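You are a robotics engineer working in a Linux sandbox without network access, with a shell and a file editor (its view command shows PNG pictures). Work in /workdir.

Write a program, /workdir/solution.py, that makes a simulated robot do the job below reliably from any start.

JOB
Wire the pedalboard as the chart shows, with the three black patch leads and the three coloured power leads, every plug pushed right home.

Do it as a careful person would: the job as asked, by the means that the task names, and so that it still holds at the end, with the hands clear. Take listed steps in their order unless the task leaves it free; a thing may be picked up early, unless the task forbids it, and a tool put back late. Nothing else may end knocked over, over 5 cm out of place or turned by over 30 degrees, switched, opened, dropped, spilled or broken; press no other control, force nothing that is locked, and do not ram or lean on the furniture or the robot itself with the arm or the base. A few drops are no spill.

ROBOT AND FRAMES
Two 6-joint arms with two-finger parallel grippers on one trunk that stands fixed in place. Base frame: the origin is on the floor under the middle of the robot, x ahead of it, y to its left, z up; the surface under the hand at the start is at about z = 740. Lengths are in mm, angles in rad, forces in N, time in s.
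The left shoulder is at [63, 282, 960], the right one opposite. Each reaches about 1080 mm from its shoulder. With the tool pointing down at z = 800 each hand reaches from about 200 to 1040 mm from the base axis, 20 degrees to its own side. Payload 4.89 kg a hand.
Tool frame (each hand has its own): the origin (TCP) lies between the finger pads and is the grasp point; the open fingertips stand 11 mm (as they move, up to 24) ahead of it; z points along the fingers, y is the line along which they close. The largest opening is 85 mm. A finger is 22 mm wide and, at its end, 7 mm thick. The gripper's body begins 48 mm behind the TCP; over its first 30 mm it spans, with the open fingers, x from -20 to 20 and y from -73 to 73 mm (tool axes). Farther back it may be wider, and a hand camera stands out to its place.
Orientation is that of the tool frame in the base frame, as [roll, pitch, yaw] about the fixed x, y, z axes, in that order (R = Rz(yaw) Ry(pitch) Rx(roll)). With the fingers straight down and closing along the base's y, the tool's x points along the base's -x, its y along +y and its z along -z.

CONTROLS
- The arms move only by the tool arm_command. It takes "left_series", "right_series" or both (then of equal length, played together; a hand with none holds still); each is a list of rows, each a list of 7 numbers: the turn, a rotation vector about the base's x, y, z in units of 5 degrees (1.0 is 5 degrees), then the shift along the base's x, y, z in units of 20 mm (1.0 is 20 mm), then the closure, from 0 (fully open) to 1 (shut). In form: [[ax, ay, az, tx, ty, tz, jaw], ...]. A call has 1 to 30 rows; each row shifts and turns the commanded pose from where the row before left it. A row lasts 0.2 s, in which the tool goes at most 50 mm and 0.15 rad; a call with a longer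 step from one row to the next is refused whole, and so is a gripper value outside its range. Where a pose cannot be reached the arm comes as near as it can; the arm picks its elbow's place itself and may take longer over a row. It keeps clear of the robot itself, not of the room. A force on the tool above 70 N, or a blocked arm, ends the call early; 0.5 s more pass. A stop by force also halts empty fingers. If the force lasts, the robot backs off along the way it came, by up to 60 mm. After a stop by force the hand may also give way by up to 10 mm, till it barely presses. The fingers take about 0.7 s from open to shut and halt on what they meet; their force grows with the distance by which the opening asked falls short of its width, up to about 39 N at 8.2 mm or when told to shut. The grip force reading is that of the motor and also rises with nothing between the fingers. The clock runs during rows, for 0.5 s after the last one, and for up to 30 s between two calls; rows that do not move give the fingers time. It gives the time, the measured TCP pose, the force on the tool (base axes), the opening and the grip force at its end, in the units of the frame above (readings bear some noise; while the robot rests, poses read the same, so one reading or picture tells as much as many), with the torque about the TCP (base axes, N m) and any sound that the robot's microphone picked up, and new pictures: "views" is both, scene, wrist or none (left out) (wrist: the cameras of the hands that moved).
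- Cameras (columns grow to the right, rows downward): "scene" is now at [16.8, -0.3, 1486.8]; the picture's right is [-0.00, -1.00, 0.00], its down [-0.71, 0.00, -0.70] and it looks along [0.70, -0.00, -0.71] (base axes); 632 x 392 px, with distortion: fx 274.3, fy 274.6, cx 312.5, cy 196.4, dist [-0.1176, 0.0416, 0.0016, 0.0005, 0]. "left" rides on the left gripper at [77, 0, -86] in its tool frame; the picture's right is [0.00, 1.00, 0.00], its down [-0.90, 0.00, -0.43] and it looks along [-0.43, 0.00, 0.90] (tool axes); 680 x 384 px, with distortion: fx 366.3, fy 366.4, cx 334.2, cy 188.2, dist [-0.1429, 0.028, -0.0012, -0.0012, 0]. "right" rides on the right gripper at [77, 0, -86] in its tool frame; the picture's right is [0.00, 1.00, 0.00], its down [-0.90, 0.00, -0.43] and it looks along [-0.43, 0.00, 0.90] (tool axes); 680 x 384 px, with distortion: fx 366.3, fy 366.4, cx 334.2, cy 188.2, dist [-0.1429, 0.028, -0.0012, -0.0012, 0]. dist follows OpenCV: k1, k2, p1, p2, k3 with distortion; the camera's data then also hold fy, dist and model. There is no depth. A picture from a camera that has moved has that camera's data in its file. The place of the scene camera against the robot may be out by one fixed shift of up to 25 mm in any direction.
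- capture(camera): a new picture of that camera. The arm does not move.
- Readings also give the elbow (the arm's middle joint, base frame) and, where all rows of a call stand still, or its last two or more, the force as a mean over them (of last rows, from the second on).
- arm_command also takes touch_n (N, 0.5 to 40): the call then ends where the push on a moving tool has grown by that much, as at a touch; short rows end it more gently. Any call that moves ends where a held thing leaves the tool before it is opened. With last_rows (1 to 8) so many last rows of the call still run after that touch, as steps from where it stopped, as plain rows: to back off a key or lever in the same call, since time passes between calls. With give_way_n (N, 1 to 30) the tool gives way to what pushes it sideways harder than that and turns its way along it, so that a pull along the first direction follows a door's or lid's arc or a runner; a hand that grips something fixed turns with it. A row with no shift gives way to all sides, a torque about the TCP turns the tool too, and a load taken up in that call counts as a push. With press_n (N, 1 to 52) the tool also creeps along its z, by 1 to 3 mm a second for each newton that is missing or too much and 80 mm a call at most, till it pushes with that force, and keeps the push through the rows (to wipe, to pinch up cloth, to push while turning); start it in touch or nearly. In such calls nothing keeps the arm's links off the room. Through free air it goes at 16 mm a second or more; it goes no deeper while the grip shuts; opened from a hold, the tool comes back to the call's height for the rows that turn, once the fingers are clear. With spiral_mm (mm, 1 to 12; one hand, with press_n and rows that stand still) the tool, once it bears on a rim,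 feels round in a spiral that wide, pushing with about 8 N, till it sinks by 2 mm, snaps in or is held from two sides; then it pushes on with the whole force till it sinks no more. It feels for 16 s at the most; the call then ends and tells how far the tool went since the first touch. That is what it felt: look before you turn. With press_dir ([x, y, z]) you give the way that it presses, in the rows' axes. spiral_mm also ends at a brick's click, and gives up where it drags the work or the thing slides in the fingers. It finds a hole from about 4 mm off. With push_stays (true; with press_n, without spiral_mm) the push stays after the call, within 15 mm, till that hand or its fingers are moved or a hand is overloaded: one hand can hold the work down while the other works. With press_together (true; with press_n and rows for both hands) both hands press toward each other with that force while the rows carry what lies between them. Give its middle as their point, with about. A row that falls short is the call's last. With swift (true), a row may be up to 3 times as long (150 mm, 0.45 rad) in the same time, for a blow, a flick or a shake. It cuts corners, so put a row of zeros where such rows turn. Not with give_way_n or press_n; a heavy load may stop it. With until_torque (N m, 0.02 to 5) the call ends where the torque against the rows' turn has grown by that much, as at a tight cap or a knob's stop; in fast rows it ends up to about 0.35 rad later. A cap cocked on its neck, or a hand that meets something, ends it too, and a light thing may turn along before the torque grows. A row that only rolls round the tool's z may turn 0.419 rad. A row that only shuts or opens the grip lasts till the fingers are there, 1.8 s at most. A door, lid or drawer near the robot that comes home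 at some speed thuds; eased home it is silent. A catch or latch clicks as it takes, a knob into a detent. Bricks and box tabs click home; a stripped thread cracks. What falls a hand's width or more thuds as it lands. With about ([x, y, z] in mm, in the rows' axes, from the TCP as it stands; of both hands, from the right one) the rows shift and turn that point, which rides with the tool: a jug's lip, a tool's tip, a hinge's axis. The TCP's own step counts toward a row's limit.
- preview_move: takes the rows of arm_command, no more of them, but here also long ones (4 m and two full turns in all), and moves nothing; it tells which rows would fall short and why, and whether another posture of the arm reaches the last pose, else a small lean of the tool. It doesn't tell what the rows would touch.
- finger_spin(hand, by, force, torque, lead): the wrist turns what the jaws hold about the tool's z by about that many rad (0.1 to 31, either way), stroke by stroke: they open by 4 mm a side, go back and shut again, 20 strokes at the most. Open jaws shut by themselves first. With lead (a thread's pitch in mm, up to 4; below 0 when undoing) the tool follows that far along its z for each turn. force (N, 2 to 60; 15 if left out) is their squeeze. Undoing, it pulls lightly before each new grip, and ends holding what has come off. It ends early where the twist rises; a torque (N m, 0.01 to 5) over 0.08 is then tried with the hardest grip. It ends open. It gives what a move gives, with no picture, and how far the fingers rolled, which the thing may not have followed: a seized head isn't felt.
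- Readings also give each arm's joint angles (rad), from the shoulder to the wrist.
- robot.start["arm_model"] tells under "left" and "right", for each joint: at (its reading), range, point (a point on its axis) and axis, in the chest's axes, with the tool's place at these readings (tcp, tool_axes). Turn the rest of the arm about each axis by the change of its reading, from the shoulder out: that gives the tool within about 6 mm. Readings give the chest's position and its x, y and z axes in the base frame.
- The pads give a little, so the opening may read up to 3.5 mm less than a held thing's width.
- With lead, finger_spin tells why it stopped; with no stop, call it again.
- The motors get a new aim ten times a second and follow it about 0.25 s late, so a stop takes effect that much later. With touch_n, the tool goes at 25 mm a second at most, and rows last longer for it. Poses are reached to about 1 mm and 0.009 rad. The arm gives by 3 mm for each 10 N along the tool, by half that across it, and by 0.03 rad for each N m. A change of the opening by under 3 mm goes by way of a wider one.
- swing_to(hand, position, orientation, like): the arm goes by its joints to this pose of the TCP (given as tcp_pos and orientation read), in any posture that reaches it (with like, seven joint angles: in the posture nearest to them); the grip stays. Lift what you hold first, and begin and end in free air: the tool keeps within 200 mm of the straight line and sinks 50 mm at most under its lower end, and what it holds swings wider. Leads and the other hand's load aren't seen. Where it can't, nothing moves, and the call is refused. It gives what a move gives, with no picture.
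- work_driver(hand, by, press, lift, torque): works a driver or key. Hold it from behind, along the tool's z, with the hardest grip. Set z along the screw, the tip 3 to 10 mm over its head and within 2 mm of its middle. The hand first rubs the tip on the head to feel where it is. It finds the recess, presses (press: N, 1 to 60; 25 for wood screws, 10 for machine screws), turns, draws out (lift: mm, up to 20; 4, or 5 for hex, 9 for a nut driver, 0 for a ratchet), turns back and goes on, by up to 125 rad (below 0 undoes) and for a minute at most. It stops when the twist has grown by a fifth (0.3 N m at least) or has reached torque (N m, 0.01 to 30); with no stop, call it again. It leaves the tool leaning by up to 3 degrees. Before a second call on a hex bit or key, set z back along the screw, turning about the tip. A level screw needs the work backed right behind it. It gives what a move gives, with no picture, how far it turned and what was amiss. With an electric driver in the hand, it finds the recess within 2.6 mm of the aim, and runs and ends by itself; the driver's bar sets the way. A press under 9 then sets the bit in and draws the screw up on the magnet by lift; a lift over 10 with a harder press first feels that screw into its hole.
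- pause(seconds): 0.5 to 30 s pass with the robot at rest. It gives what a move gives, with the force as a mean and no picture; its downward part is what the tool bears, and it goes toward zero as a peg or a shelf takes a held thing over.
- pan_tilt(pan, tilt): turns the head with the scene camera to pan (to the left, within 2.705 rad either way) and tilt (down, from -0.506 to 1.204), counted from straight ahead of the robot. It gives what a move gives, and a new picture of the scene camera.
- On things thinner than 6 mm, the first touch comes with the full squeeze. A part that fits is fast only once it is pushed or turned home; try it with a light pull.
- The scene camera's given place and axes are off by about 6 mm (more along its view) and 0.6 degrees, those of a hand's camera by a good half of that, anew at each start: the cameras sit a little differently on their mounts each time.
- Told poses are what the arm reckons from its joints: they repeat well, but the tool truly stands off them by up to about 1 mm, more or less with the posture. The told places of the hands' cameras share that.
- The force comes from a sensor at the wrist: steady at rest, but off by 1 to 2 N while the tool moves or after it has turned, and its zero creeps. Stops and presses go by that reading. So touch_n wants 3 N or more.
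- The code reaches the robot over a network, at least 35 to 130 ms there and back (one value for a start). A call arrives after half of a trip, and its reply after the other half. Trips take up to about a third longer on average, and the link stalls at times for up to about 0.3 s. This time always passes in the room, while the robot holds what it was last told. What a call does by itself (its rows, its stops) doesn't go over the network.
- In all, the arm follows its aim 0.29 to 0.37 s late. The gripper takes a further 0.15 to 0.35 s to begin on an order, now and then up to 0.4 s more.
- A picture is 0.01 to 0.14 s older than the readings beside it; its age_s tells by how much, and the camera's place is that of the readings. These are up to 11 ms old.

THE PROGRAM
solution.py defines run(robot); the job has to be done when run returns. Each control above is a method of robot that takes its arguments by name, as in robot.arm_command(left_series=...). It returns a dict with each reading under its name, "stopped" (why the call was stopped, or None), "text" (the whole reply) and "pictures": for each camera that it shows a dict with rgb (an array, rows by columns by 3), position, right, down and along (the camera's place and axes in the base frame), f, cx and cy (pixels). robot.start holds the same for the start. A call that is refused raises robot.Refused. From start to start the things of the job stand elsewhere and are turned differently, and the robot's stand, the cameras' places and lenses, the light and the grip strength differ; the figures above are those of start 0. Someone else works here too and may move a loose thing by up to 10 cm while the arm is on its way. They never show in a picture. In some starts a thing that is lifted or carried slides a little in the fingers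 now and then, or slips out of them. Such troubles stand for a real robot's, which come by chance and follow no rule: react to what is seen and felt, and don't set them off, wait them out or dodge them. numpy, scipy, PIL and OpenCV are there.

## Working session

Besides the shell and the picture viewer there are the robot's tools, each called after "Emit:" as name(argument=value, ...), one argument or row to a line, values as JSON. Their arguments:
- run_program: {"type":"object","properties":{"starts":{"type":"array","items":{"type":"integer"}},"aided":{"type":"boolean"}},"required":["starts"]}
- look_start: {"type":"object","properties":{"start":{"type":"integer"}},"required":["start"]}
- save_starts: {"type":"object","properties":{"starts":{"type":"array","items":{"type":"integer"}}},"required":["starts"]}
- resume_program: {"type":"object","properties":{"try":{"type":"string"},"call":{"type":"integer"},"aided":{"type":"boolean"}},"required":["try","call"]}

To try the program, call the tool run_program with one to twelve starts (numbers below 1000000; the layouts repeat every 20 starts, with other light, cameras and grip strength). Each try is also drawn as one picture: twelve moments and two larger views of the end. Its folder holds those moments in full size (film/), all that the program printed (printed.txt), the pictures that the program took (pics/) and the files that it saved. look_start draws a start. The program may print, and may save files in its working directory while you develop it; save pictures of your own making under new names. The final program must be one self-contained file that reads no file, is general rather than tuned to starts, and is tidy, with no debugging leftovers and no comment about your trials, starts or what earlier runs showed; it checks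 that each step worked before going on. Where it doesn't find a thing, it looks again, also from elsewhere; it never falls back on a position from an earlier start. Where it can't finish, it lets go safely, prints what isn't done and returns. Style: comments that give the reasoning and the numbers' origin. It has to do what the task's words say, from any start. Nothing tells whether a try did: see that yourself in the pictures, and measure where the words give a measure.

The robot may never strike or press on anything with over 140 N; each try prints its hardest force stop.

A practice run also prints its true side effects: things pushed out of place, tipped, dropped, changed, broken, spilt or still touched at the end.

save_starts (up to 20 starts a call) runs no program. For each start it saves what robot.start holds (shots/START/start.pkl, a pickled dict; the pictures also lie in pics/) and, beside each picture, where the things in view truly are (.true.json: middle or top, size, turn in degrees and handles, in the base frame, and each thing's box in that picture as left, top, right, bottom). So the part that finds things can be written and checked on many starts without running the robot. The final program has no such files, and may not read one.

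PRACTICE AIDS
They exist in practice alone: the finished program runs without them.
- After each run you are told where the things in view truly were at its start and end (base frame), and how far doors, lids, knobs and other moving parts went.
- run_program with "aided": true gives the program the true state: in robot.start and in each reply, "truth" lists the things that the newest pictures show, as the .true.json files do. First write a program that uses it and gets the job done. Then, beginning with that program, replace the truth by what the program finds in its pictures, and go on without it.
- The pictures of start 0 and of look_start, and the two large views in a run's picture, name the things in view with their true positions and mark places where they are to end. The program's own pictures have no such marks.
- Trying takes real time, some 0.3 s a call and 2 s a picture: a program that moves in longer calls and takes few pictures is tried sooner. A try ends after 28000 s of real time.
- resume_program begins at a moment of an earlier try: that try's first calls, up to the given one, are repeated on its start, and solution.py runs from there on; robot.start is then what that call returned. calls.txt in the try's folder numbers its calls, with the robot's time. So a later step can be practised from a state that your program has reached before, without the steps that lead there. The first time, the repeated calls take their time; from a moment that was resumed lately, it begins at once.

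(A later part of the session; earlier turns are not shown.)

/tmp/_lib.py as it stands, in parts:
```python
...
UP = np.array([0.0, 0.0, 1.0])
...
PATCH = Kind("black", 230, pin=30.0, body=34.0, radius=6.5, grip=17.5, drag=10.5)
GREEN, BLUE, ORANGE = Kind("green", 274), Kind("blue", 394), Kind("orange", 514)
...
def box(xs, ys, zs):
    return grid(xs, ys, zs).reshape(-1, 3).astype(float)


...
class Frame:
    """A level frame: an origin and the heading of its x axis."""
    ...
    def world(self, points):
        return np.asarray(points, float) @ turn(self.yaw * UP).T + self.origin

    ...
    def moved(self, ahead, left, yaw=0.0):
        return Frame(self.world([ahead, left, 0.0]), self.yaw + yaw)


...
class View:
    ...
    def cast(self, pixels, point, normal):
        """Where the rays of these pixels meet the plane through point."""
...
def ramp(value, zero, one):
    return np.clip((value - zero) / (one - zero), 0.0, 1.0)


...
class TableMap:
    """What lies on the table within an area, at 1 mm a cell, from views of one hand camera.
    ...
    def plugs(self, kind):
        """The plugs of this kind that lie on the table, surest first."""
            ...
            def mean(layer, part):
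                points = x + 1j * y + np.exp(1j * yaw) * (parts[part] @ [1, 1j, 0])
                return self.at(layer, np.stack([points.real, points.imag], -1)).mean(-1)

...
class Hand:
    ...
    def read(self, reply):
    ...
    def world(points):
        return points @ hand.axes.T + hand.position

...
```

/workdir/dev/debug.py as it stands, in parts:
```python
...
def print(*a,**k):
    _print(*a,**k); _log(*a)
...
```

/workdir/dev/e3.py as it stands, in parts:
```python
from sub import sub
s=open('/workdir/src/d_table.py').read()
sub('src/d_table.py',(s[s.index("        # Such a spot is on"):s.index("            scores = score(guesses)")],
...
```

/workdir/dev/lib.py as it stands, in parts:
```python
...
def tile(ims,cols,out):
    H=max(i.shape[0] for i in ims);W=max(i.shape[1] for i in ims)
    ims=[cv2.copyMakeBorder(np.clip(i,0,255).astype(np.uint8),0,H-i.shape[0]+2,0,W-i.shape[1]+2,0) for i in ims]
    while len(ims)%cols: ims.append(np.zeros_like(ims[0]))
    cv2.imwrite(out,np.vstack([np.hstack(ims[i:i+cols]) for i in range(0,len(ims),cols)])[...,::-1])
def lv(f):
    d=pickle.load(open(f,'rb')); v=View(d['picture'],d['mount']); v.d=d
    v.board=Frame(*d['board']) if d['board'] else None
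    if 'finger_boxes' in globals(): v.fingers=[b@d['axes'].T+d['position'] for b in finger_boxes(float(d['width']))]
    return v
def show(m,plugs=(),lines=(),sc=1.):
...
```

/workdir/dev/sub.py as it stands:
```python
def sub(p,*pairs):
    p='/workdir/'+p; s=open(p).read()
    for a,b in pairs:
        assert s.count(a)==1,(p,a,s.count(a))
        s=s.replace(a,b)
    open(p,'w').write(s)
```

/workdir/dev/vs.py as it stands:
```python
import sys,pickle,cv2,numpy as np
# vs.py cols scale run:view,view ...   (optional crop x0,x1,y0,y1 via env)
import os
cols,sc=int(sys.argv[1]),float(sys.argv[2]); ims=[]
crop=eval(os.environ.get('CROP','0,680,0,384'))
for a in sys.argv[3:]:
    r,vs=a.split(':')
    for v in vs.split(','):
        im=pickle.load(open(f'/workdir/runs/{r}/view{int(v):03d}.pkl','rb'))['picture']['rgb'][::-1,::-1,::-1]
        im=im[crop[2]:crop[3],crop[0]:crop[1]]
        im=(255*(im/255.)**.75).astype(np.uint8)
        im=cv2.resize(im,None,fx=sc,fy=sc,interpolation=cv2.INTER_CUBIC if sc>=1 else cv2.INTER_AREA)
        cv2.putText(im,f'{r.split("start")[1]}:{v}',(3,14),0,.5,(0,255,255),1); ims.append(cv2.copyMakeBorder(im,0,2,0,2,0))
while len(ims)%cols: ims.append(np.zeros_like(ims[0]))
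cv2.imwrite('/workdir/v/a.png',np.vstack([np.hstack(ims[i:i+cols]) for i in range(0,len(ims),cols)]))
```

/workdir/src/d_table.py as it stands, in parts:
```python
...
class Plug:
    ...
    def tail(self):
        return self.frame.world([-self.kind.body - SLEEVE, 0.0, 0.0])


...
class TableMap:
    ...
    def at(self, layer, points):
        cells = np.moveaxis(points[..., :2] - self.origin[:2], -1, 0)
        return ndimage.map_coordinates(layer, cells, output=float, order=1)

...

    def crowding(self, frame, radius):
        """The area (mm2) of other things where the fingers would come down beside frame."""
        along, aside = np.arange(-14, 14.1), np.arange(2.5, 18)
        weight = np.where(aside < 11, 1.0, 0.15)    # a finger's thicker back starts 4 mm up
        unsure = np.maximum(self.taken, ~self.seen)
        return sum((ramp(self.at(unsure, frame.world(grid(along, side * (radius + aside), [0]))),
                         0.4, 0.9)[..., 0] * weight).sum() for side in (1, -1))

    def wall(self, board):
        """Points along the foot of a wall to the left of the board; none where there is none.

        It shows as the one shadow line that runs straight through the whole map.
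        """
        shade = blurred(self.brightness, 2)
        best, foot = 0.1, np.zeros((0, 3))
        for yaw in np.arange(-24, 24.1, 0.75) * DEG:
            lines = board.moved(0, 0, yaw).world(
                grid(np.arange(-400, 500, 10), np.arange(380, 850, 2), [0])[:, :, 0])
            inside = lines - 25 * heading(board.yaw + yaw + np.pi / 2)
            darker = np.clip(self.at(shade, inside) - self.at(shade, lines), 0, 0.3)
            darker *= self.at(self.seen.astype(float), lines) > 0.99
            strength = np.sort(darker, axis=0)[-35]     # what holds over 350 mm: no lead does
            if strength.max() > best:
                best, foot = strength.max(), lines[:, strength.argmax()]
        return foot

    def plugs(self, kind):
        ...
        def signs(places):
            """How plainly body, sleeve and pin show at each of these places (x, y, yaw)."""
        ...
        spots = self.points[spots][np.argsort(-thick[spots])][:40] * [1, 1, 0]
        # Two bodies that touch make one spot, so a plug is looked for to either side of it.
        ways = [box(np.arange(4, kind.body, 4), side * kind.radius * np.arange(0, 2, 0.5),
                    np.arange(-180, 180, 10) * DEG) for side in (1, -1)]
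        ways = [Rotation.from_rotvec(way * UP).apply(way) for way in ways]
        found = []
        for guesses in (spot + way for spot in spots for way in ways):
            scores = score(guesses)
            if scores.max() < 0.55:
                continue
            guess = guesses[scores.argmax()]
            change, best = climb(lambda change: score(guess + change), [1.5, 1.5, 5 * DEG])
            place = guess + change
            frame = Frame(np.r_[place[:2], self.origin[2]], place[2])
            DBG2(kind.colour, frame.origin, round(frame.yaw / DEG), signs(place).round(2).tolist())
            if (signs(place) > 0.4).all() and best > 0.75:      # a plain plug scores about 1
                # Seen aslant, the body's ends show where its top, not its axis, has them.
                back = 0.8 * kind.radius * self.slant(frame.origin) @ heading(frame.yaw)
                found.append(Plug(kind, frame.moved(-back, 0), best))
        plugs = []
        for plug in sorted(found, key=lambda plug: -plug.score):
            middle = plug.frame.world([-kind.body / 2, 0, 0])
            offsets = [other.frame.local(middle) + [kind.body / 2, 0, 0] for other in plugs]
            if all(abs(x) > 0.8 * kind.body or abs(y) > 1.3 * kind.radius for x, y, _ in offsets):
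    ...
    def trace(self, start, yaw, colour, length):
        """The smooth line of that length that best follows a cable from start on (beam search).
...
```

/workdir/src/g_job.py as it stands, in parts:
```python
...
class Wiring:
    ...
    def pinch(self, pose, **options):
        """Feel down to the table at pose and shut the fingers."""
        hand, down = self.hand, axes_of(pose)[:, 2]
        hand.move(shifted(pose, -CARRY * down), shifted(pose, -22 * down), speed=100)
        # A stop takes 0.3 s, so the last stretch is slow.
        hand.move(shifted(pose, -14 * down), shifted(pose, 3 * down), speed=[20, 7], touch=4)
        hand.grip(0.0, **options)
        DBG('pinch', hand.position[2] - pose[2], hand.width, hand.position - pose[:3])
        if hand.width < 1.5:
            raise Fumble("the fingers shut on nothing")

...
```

View /workdir/v/a.png

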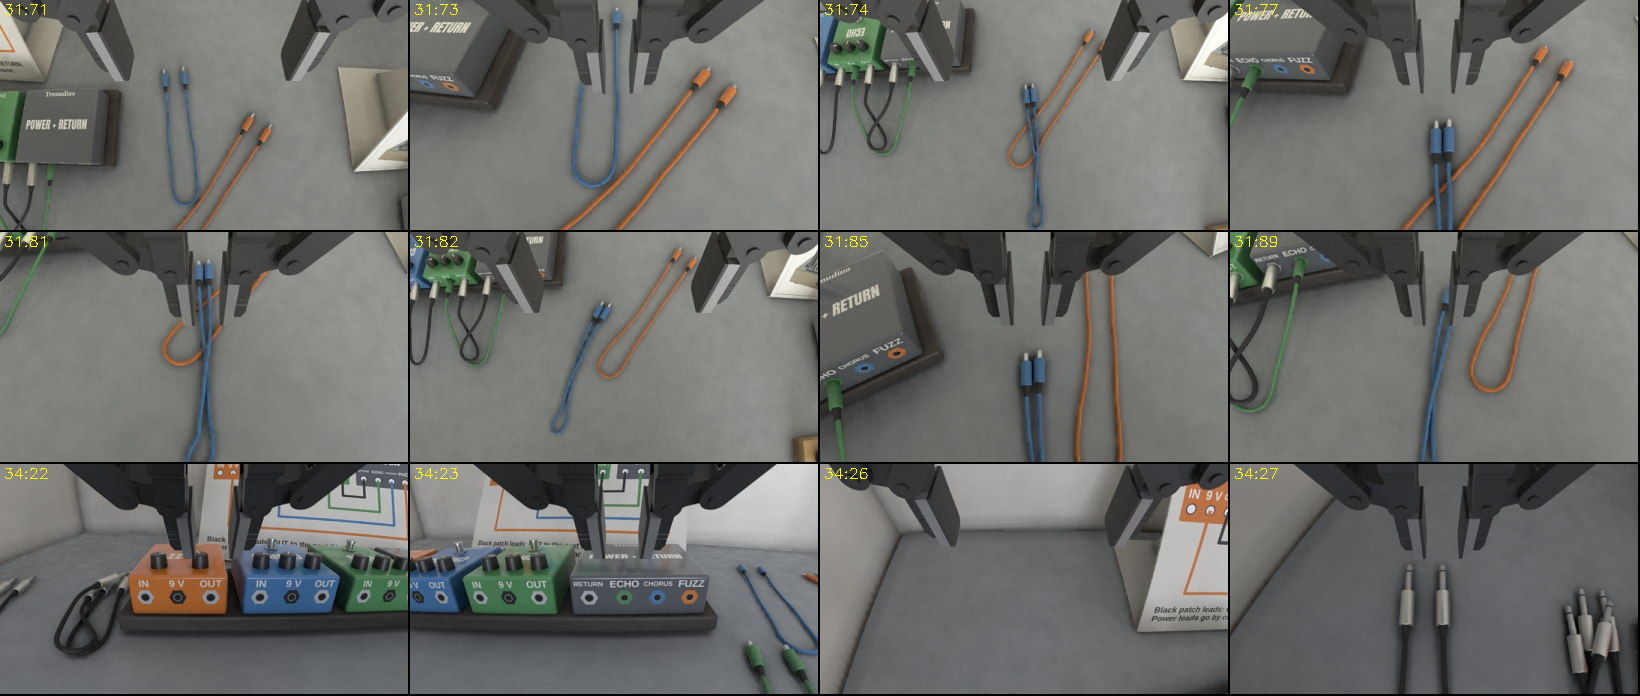

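```bash
cd /workdir && awk '/===== CHORUS 9V/,/view 90/' runs/014_start31/log.txt | grep -v "view\|n=1  " | cut -c1-150 | head -50; python3 dev/brief.py 014_start34 | sed 's/the fingers shut on nothing/N/g' | cut -c1-400 | head -3
```

```text
   # ===== CHORUS 9V
> 186 t=410.7 r=684 arm r n=9  p=[549.3, -372.7, 1001.0] F=[0.5, 0.2, -0.6] w=85.3 g=0.0  
> 187 t=412.9 r=686 arm r n=7  p=[749.3, -371.1, 999.9] F=[0.2, -0.1, 0.1] w=85.3 g=0.0  
> 188 t=414.6 r=689 arm r n=5  p=[895.6, -369.5, 988.1] F=[-0.4, -0.4, 0.4] w=85.3 g=0.0  
> 189 t=419.1 r=694 arm r n=8  p=[687.7, -355.4, 855.8] F=[-0.5, -0.3, 0.2] w=14.5 g=0.0  
   # cable 61 57 [ 676.1 -357.   745.3] [ 0.7 -0. ] 0.6419897122372886
> 190 t=420.7 r=696 arm r n=4  p=[675.9, -356.3, 785.9] F=[-0.6, 0.2, 0.6] w=14.5 g=0.0  
> 191 t=424.4 r=699 arm r n=15 {'touch_n': 4.0} p=[675.9, -356.2, 764.6] F=[-0.1, 0.1, 0.1] w=14.5 g=0.0 stopped in row 15 (right hand): the force on 
   # pinch 0.40000000000009095 2.9 [-0.1  0.1  0.4]
> 193 t=427.6 r=706 arm r n=5  p=[675.5, -356.1, 824.3] F=[0.8, 0.2, -1.4] w=2.9 g=27.7  
> 194 t=434.3 r=721 arm r n=30 {'touch_n': 7.0} p=[528.7, -347.6, 824.1] F=[-0.6, -0.2, -0.4] w=2.9 g=27.9  
> 195 t=437.2 r=727 arm r n=11 {'touch_n': 7.0} p=[474.6, -343.7, 823.8] F=[-0.1, 0.4, -0.7] w=2.9 g=27.6  
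> 196 t=441.2 r=738 arm r n=16 {'touch_n': 4.0} p=[475.0, -343.9, 768.1] F=[0.4, -0.6, 1.5] w=2.9 g=27.9 stopped in row 16 (right hand): the force on 
> 198 t=444.5 r=746 arm r n=5  p=[475.0, -343.7, 855.6] F=[-0.2, -0.3, -0.4] w=28.1 g=0.0  
> 199 t=446.4 r=749 arm r n=6  p=[583.4, -322.4, 1000.0] F=[-0.3, -1.2, -0.3] w=85.3 g=0.0  
> 200 t=448.6 r=751 arm r n=7  p=[784.0, -320.6, 999.4] F=[0.5, -0.7, 0.0] w=85.3 g=0.1  
> 201 t=450.3 r=753 arm r n=5  p=[912.8, -318.6, 981.8] F=[-0.1, -0.1, 0.2] w=85.3 g=0.0  
   # option [ -37.5 -331.2] 4 0.99 246 0
   # option [ -35.3 -343.9] 3 0.95 256 0
> 202 t=454.3 r=759 arm r n=9  p=[656.4, -323.4, 855.9] F=[-0.2, -0.7, -0.6] w=16.5 g=0.0  
   # pick [ 658.9 -322.5  745.3] [-1.4  0.3  0. ] 3 1.07
   # true [([648.0, -323.0, 745.0], 184.0, 90), ([650.0, -335.0, 745.0], 183.0, 90)]
> 203 t=456.2 r=761 arm r n=4  p=[642.9, -323.5, 785.8] F=[0.6, -0.3, 0.2] w=16.5 g=0.0  
> 204 t=458.2 r=763 arm r n=15 {'touch_n': 4.0} p=[643.3, -323.6, 774.4] F=[-0.5, -0.4, 0.3] w=16.5 g=0.1 stopped in row 7 (right hand): the force on 
   # pinch 10.0 0.0 [-0.1 -0.4 10. ]
CHORUS 9V: the fingers shut on nothing
> 207 t=462.6 r=770 arm r n=5  p=[643.0, -323.7, 855.9] F=[-0.6, 0.3, -0.8] w=14.8 g=0.1  
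> 208 t=464.4 r=772 arm r n=5  p=[618.5, -372.0, 999.8] F=[-0.2, 0.1, -0.7] w=84.7 g=0.2  
> 209 t=466.5 r=775 arm r n=7  p=[819.1, -370.7, 999.4] F=[-0.5, -0.5, -0.3] w=84.7 g=0.0  
> 210 t=468.0 r=777 arm r n=4  p=[932.1, -369.0, 974.4] F=[-0.5, 0.0, -0.6] w=84.7 g=0.0  
> 211 t=473.3 r=783 arm r n=13  p=[530.2, -338.2, 856.2] F=[-0.4, 0.0, 0.0] w=14.5 g=0.1  
   # cable 27 0 [ 518.3 -338.3  745.3] [-0.3 -0.1] 0.826957442325083
> 212 t=474.8 r=784 arm r n=4  p=[518.6, -338.4, 785.9] F=[-0.4, -0.4, 0.0] w=14.5 g=0.1  
> 213 t=478.4 r=788 arm r n=15 {'touch_n': 4.0} p=[518.8, -338.1, 764.5] F=[0.2, -0.5, -0.4] w=14.5 g=0.1 stopped in row 15 (right hand): the force on
   # pinch 0.20000000000004547 2.9 [ 0.5 -0.1  0.2]
> 215 t=481.4 r=794 arm r n=5  p=[518.4, -338.3, 824.5] F=[0.7, 1.1, -0.1] w=2.9 g=27.9  
> 216 t=486.2 r=802 arm r n=20 {'touch_n': 7.0} p=[526.6, -242.6, 824.4] F=[0.0, -0.9, -0.6] w=2.9 g=27.4  
> 217 t=490.1 r=810 arm r n=16 {'touch_n': 4.0} p=[527.0, -242.7, 766.4] F=[-0.5, -0.1, 0.8] w=2.9 g=27.7  
> 219 t=493.2 r=814 arm r n=5  p=[526.8, -242.8, 856.5] F=[-0.2, 0.3, 0.0] w=28.1 g=0.1  
> 220 t=495.1 r=816 arm r n=6  p=[548.5, -322.9, 1000.3] F=[-0.8, 0.4, -0.6] w=85.3 g=0.1  
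> 221 t=497.0 r=819 arm r n=6  p=[748.3, -321.6, 1000.5] F=[0.0, 0.9, 0.1] w=85.3 g=0.1  
> 222 t=498.8 r=822 arm r n=5  p=[895.2, -319.6, 989.0] F=[-0.1, 0.1, 0.5] w=85.3 g=0.0  
   # option [ -42.3 -304.9] -27 0.97 246 0
   # option [ -45.9 -318.4] -30 0.95 248 0
> 223 t=502.5 r=827 arm r n=9  p=[652.0, -295.1, 856.4] F=[0.4, -0.2, 0.6] w=16.5 g=0.1  
   # pick [ 654.6 -295.8  745.3] [-0.6  0.7  0. ] -26 1.07
   # true [([644.0, -291.0, 745.0], 154.0, 90), ([641.0, -303.0, 745.0], 151.0, 90)]
> 224 t=504.3 r=829 arm r n=4  p=[640.6, -289.2, 786.8] F=[0.6, -0.6, 0.8] w=16.5 g=0.0  
> 225 t=506.6 r=832 arm r n=15 {'touch_n': 4.0} p=[640.5, -289.0, 774.3] F=[0.2, 0.1, 0.0] w=16.5 g=0.0 stopped in row 8 (right hand): the force on th
   # pinch 9.900000000000091 0.0 [-0.2 -0.1  9.9]
## 014_start34
RETURN: v11 [pinch 0.0 w12.7] v12 h[17.3 17.3] -0.6 v19 [pinch 0.0 w12.7] v20 h[17.8 17.4] -0.5 v27 [pinch 0.2 w12.7] v28 h[18. 17.7] 0.0 v38 [pinch 0.5 w12.7] v39 h[18.4 17.9] -0.3 v40 h[18.4 17.9] -0.4 hole [-0.7 0.3] push(5 lack -0.9 F17.3) v41 gap-1.0 
ECHO IN: v51 [pinch 13.0 w0.0] {N} v54 {no free stretch of the black cable is within reach} v58 [pinch 13.2 w0.0] {N} v61 {no free stretch of the black cable is within reach} v65 [pinch 13.0 w0.0] {N} v69 CABLE [pinch 2.0 w3.9] v73 [pinch 13.9 w0.0] {N} v76 {no free stretch of the black cable is within reach} v80 [pinch 13.8 w0.0] {N} v83 {no free stretch of the black cable is within reach} v87 [p
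```

```bash
cd /workdir && awk '/===== RETURN/,/view 38/' runs/014_start34/log.txt | grep  "option\|touch_n\|pick\|socket" | cut -c1-110 | awk '!/touch_n/ || /7.0/' | head -50; python3 dev/vs.py 4 0.6 014_start34:9,14,17,18,25,30,31,49
```

```text
   # sockets [9.] 1.0 0.05 [787.  -50.  739.9] 10.63 [ 0.   0.9 -1.1] [ 0.  -0.1 -0.3]
   # sockets [9. 8.] 1.0 0.11 [785.9 -47.5 739.9] 10.84 [ 1.7 -0.8 -2.2] [ 0.4 -0.4 -0.2]
   # sockets [ 9.  8. 12.] 1.0 0.13 [785.6 -47.3 739.9] 10.61 [ 2.8 -0.9 -1.9] [ 0.5 -0.1 -0.3]
   # sockets [ 9.  8. 12. 10.] 1.0 0.15 [785.7 -47.2 739.9] 10.62 [ 2.9 -0.8 -1.9] [ 0.5 -0.1 -0.3]
   # sockets [ 9.  8. 12. 10. 10.] 1.0 0.2 [785.7 -47.1 739.9] 10.72 [ 2.7 -0.8 -2. ] [ 0.5 -0.2 -0.2]
   # option [110.4 437.9] 13 1.19 127 None
   # option [240.5 384.7] -36 1.17 25 None
   # option [102.9 470.9] 12 1.14 4 None
   # option [220.5 357.2] -37 1.1 4 None
   # option [128.7 298.2] -13 1.04 48 None
   # option [120.6 265.4] -13 0.93 37 None
   # option [110.4 437.9] 13 1.19 127 0
   # option [240.5 384.7] -36 1.17 25 0
   # option [102.9 470.9] 12 1.14 4 6
   # option [220.5 357.2] -37 1.1 4 0
   # option [128.7 298.2] -13 1.04 48 0
   # option [120.6 265.4] -13 0.93 37 20
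   # pick [935.4 344.1 744.9] [-0.4 -0.8  0. ] -26 1.09
> 22 t=64.2 r=82 arm l n=30 {'touch_n': 7.0} p=[829.9, 231.5, 824.0] F=[-0.2, 0.0, 0.6] w=12.7 g=40.7  
> 23 t=67.0 r=87 arm l n=30 {'touch_n': 7.0} p=[802.4, 195.7, 824.8] F=[-1.2, 1.8, 0.2] w=12.7 g=41.3 stopped 
   # sockets [8.] 1.0 0.12 [785.7 -47.  739.9] 10.65 [ 2.7 -0.8 -2. ] [ 0.5 -0.2 -0.2]
   # sockets [8. 9.] 1.0 0.12 [785.7 -47.  739.9] 10.64 [ 2.7 -0.8 -2. ] [ 0.5 -0.2 -0.2]
   # option [109.7 438.2] 12 1.15 29 None
   # option [102.3 471.4] 13 1.15 27 None
   # option [127.6 298.5] -14 1.11 258 None
   # option [150.7 306.1] -23 1.08 218 None
   # option [158.2 339.2] -24 1.07 0 None
   # option [119.7 266.1] -15 0.87 0 None
   # option [109.7 438.2] 12 1.15 29 0
   # option [102.3 471.4] 13 1.15 27 6
   # option [127.6 298.5] -14 1.11 258 0
   # option [150.7 306.1] -23 1.08 218 0
   # option [158.2 339.2] -24 1.07 0 0
   # option [119.7 266.1] -15 0.87 0 20
   # pick [878.2 314.9 744.9] [-0.3 -0.7  0. ] -13 1.08
> 41 t=118.4 r=159 arm l n=30 {'touch_n': 7.0} p=[780.8, 192.8, 823.6] F=[-0.2, 0.9, 0.6] w=12.7 g=41.2  
> 42 t=119.7 r=162 arm l n=30 {'touch_n': 7.0} p=[777.4, 190.0, 823.2] F=[-1.1, 0.0, -0.4] w=12.7 g=40.8 stopp
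   # sockets [8.] 1.0 0.1 [785.9 -46.9 739.9] 10.73 [ 2.7 -0.8 -2. ] [ 0.5 -0.2 -0.2]
   # sockets [8. 9.] 1.0 0.18 [785.7 -46.9 739.9] 10.66 [ 2.7 -0.8 -2. ] [ 0.5 -0.2 -0.2]
   # option [102.1 470.8] 13 1.16 19 None
   # option [109.8 437.7] 13 1.15 7 None
   # option [106.5 278.4] -20 0.88 282 None
   # option [ 92.6 306.2] 11 0.84 181 None
   # option [102.1 470.8] 13 1.16 19 6
   # option [109.8 437.7] 13 1.15 7 0
   # option [106.5 278.4] -20 0.88 282 15
   # option [ 92.6 306.2] 11 0.84 181 0
   # pick [812.7 402.4 744.9] [ 0.1 -1.1  0. ] 23 1.06
> 60 t=170.0 r=223 arm l n=30 {'touch_n': 7.0} p=[740.3, 258.0, 823.6] F=[-0.3, 0.5, -0.1] w=12.7 g=40.6  
> 61 t=176.7 r=234 arm l n=30 {'touch_n': 7.0} p=[683.0, 119.6, 824.2] F=[-0.5, 0.3, -0.4] w=12.7 g=40.8  
```

View /workdir/v/a.png

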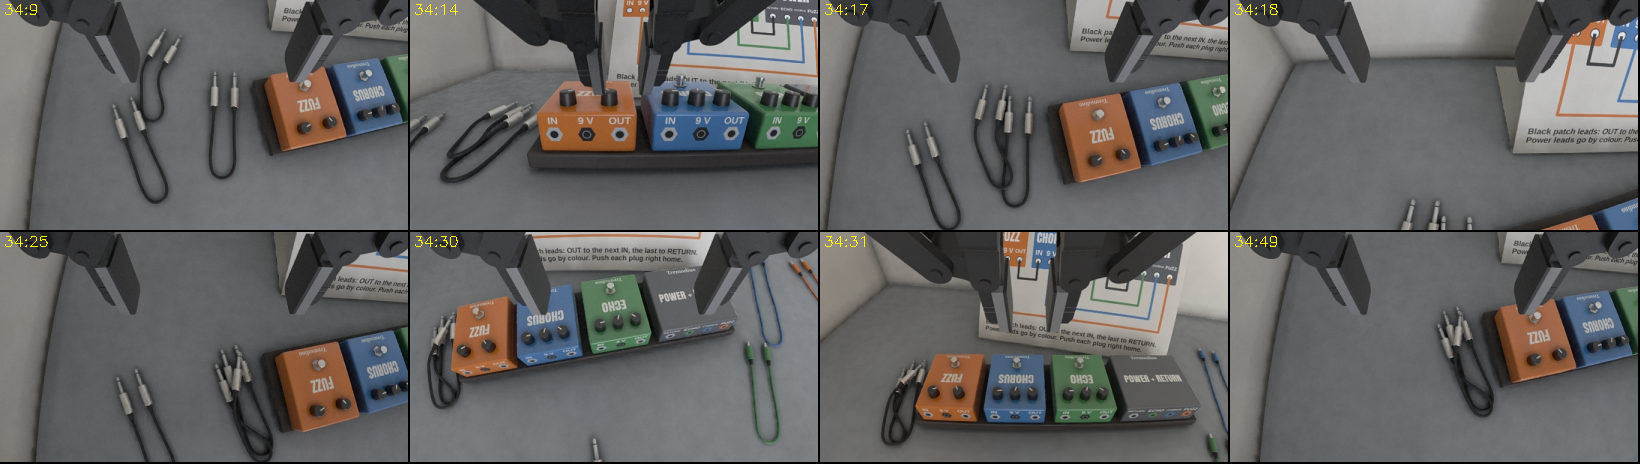

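```bash
cd /workdir && grep -h "^> 332 " runs/014_start21/log.txt | cut -c1-260; python3 dev/brief.py 014_start22 014_start26 014_start30 014_start35 | sed 's/the fingers shut on nothing/N/g' | grep -o "^##.*\|^[A-Z 9]*:\|v[0-9]* [A-Z ]*{[a-z][^}]*}\|STOP#[0-9]*\|REACH#[0-9]*\|<[a-z ]*>\|hole None\|NOSNAP" | tr '\n' ' '; python3 dev/vs.py 4 0.6 014_start21:42,43,82,83 014_start25:13,29,30 014_start37:57
```

```text
> 332 t=780.5 r=1378 arm r n=1  p=[589.1, -224.7, 773.9] F=[-1.3, -0.1, 0.6] w=0.0 g=29.7 stopped in row 1 (right hand): the held thing left the tool; the commanded pose is now the 
## 014_start22 FUZZ OUT: v43 {the plug isn't where it was seen} CHORUS 9V: FUZZ 9V: CHORUS 9V: STOP#478 FUZZ 9V: FUZZ 9V: ## 014_start26 ECHO 9V: CHORUS 9V: v87 CABLE {the cable isn't where it was seen} FUZZ 9V: ## 014_start30 CHORUS 9V: FUZZ 9V: v134 {no free stretch of the orange cable is within reach} FUZZ 9V: v147 {no free stretch of the orange cable is within reach} ## 014_start35 POWER ECHO: CHORUS 9V: FUZZ 9V: CHORUS 9V: STOP#461 
```

View /workdir/v/a.png

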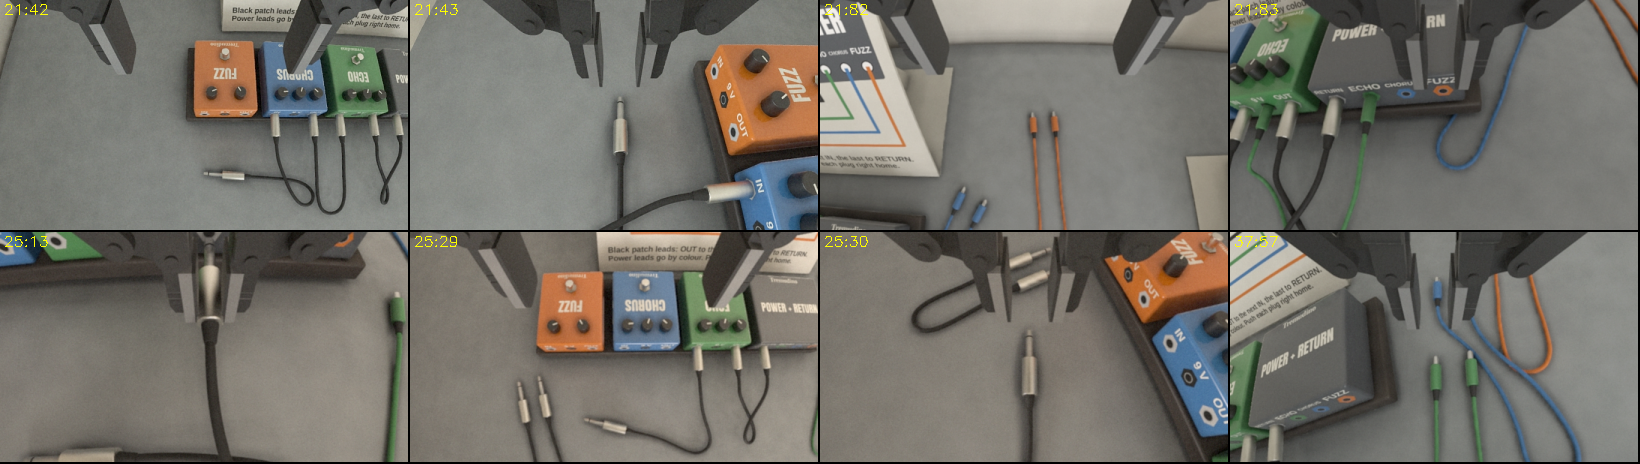

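```bash
cd /workdir/dev && cat > t13.py <<'E'
from lib import *
import lib
lib.DBG2=print; ims=[]
for r,n in ((21,43),(25,30),(22,43)):
    v=lv(f'/workdir/runs/014_start{r}/view{n:03d}.pkl'); c=v.d['position']
    m=TableMap([v],c+box([-90,90],[-90,90],[0]),740,[]); P=m.plugs(PATCH); print(n,len(P),m.card.mean())
    ims+=[show(m,P,sc=1.1),cv2.resize(np.dstack([m.metal,m.card,m.cables['black']])[::-1,::-1].clip(0,1)*255,None,fx=1.1,fy=1.1)]
tile(ims,6,'/workdir/v/b.png')
E
python3 t13.py; cd ..; python3 dev/brief.py '014_*' | grep -o "^## .*\|v[0-9]* \[pinch [1-7]\.[0-9] w[0-9.]*" | tr '\n' ' '; grep -B7 "pinch 4.[45]" runs/014_start37/log.txt | cut -c1-170; python3 dev/vs.py 4 0.6 014_start21:63 014_start31:43,107 013_start8:248; python3 -c "
import cv2,numpy as np
a=cv2.imread('v/a.png');b=cv2.imread('v/b.png');b=cv2.copyMakeBorder(b,0,0,0,a.shape[1]-b.shape[1],0);cv2.imwrite('v/a.png',np.vstack([a,b]))"
```

```text
black [677.5 116.  745. ] 0 [0.46, 0.73, 0.0]
black [677.5 116.  745. ] 0 [0.46, 0.73, 0.0]
black [579.68 196.22 745.  ] 86 [0.44, 1.0, 0.69]
black [580.44 196.45 745.  ] 87 [0.45, 0.99, 0.67]
black [579.7  196.22 745.  ] 86 [0.44, 1.0, 0.69]
black [579.7  196.22 745.  ] 86 [0.44, 1.0, 0.69]
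43 0 0.0
black [571.55  91.87 745.  ] 75 [0.5, 0.95, 0.74]
black [571.55  91.87 745.  ] 75 [0.5, 0.95, 0.74]
black [571.54  91.88 745.  ] 75 [0.5, 0.95, 0.74]
black [571.56  92.   745.  ] 75 [0.5, 0.94, 0.74]
30 1 0.0
black [600.63 229.23 745.  ] 70 [0.47, 0.97, 0.77]
black [600.63 229.23 745.  ] 70 [0.47, 0.97, 0.77]
43 0 0.0
## 014_start21 v63 [pinch 3.9 w10.1 ## 014_start22 ## 014_start24 ## 014_start25 ## 014_start26 v61 [pinch 3.6 w9.9 v108 [pinch 2.0 w9.9 ## 014_start29 ## 014_start30 ## 014_start31 v43 [pinch 3.6 w12.8 v107 [pinch 2.9 w9.9 ## 014_start34 ## 014_start35 ## 014_start37 v57 [pinch 4.5 w9.2 ## 014_start38 > 141 t=323.5 r=523 arm r n=8  p=[697.3, -336.5, 849.5] F=[0.8, 0.6, -0.5] w=16.5 g=0.1  
   # view 57
   # pick [ 706.  -300.2  745. ] [-0.3 -0.2  0. ] -10 1.14
   # true [([695.0, -298.0, 745.0], -9.0, 90), ([689.0, -331.0, 745.0], -9.0, 90)]
> 142 t=325.3 r=524 arm r n=4  p=[688.3, -311.0, 783.9] F=[0.6, 0.2, -0.2] w=16.5 g=0.1  
> 143 t=328.4 r=527 arm r n=15 {'touch_n': 4.0} p=[690.0, -305.5, 767.0] F=[-0.2, 0.3, 0.0] w=16.5 g=0.0 stopped in row 12 (right hand): the force on the tool changed by 
> 144 t=329.9 r=530 arm r n=1  p=[690.0, -305.5, 767.4] F=[-0.4, 0.9, 1.0] w=9.2 g=34.6  
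   # pinch 4.545840205067748 9.2 [ 0.3 -1.5  4.5]
```

View /workdir/v/a.png

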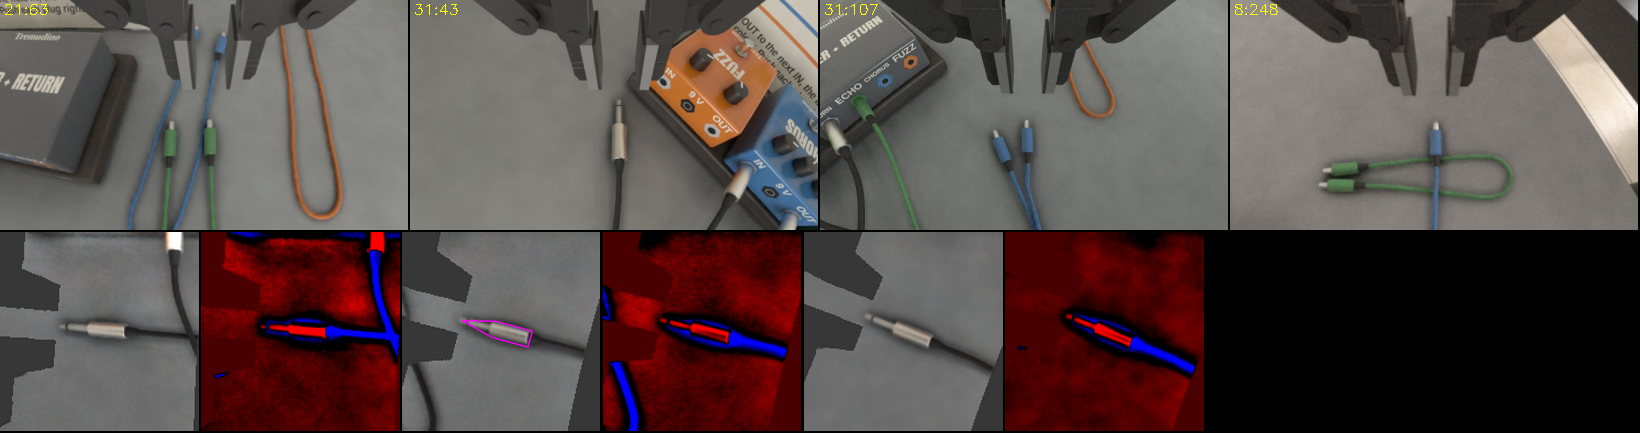

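```bash
cd /workdir/dev && python3 - <<'E'
from sub import sub
s=open('/workdir/src/d_table.py').read()
sub('src/d_table.py',('(signs(place) > 0.4).all() and best > 0.75:      # a plain plug scores about 1','(signs(place) > [0.33, 0.45, 0.45]).all():       # a plain plug has 0.7 to 0.9 of each'),
('scores.max() < 0.55','scores.max() < 0.45'),
(s[s.index('    def crowding('):s.index('    def wall(')],
'''    def footing(self, frame, distances):
        """Where the fingers best come down beside frame, the first of distances being preferred.

        Gives the area (mm2) of other things under them, and the left and right one's distance.
        """
        sole = box(np.arange(-12, 12.1), np.arange(-0.5, 8), [0])   # 22 by 7 mm and a margin
        unsure = np.maximum(self.taken, ~self.seen)
        soles = sole + np.outer(distances, [0, 1, 0])[:, None]
        areas = np.array([ramp(self.at(unsure, frame.world(soles * [1, side, 1])), 0.5, 0.95).sum(1)
                          for side in (1, -1)])
        best = (areas + abs(np.subtract(distances, distances[0]))).argmin(1)
        return areas[[0, 1], best].sum(), *np.take(distances, best)

'''))
E
cat > t14.py <<'E'
from lib import *
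ims=[]
for r,n,k in (('014_start31',74,BLUE),('014_start31',77,BLUE),('014_start31',82,BLUE),('014_start31',85,BLUE),('013_start8',114,GREEN),('014_start34',17,PATCH),('014_start34',49,PATCH)):
    v=lv(f'/workdir/runs/{r}/view{n:03d}.pkl'); c=v.cast([[340,150]],745*UP,UP)[0]
    m=TableMap([v],c+box([-220,220],[-380,380],[0]),740,[]); P=m.plugs(k); L=[]
    print(r,n)
    for p in P:
        line=m.trace(p.tail(),p.frame.yaw+np.pi,k.colour,k.cable/2); L.append(line)
        F=[m.footing(Frame(line[i],np.arctan2(*(line[i+2]-line[i-2])[1::-1])),np.arange(7,1,-.5)) for i in range(3,26,2)]
        print('  ',round(p.score,2),round(m.footing(p.frame.moved(-k.grip,0),[k.radius+3.25])[0]),'|',*[round(f[0]) for f in F],*F[0][1:])
    im=show(m,P,L,1.5); q=(np.array(m.seen.shape)-(P[-1].frame.origin-m.origin)[:2])*1.5; q=q.astype(int); ims.append(im[max(0,q[0]-70):q[0]+230,q[1]-110:q[1]+90])
tile(ims,7,'/workdir/v/a.png')
E
python3 t14.py
```

```text
014_start31 74
   0.98 201 | 124 136 127 131 122 126 110 82 67 49 49 12 7.0 7.0
   0.94 210 | 172 131 87 90 139 164 131 72 78 73 58 16 7.0 7.0
014_start31 77
   1.07 210 | 162 163 160 147 171 264 378 450 450 450 450 450 7.0 7.0
   1.06 215 | 191 161 141 128 169 266 372 446 450 450 450 450 7.0 7.0
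014_start31 82
   0.97 197 | 111 105 109 105 102 80 48 19 0 0 0 0 2.5 7.0
   0.96 214 | 122 97 105 101 92 71 40 15 0 0 0 0 7.0 7.0
014_start31 85
   1.07 219 | 126 104 91 90 122 239 354 446 450 450 450 450 7.0 7.0
   1.07 218 | 138 123 108 101 101 198 313 425 450 450 450 450 7.0 2.5
013_start8 114
   0.97 216 | 0 0 0 0 0 0 0 0 0 0 0 0 5.5 7.0
   0.97 212 | 0 0 0 0 0 0 0 0 0 0 0 0 7.0 6.0
014_start34 17
   1.15 13 | 0 0 0 0 0 0 0 0 0 0 0 20 7.0 7.0
   1.14 18 | 0 0 0 0 0 0 0 0 0 3 65 158 7.0 7.0
   1.11 208 | 119 99 48 39 68 95 119 146 117 63 1 8 4.5 7.0
   1.08 0 | 0 0 0 0 0 0 1 1 1 0 3 49 7.0 7.0
   1.08 174 | 113 87 102 108 88 28 14 59 92 111 147 124 6.0 7.0
   0.85 0 | 0 0 0 0 0 0 0 0 0 0 0 6 7.0 6.5
014_start34 49
   0.89 0 | 0 0 0 0 0 0 0 0 0 0 0 0 7.0 7.0
   0.85 147 | 69 48 60 78 64 31 0 2 33 101 152 138 7.0 7.0
   0.83 205 | 121 93 66 52 60 73 64 42 2 1 33 100 7.0 7.0
   0.76 202 | 58 75 109 157 181 174 118 65 84 81 70 77 2.0 3.0
```

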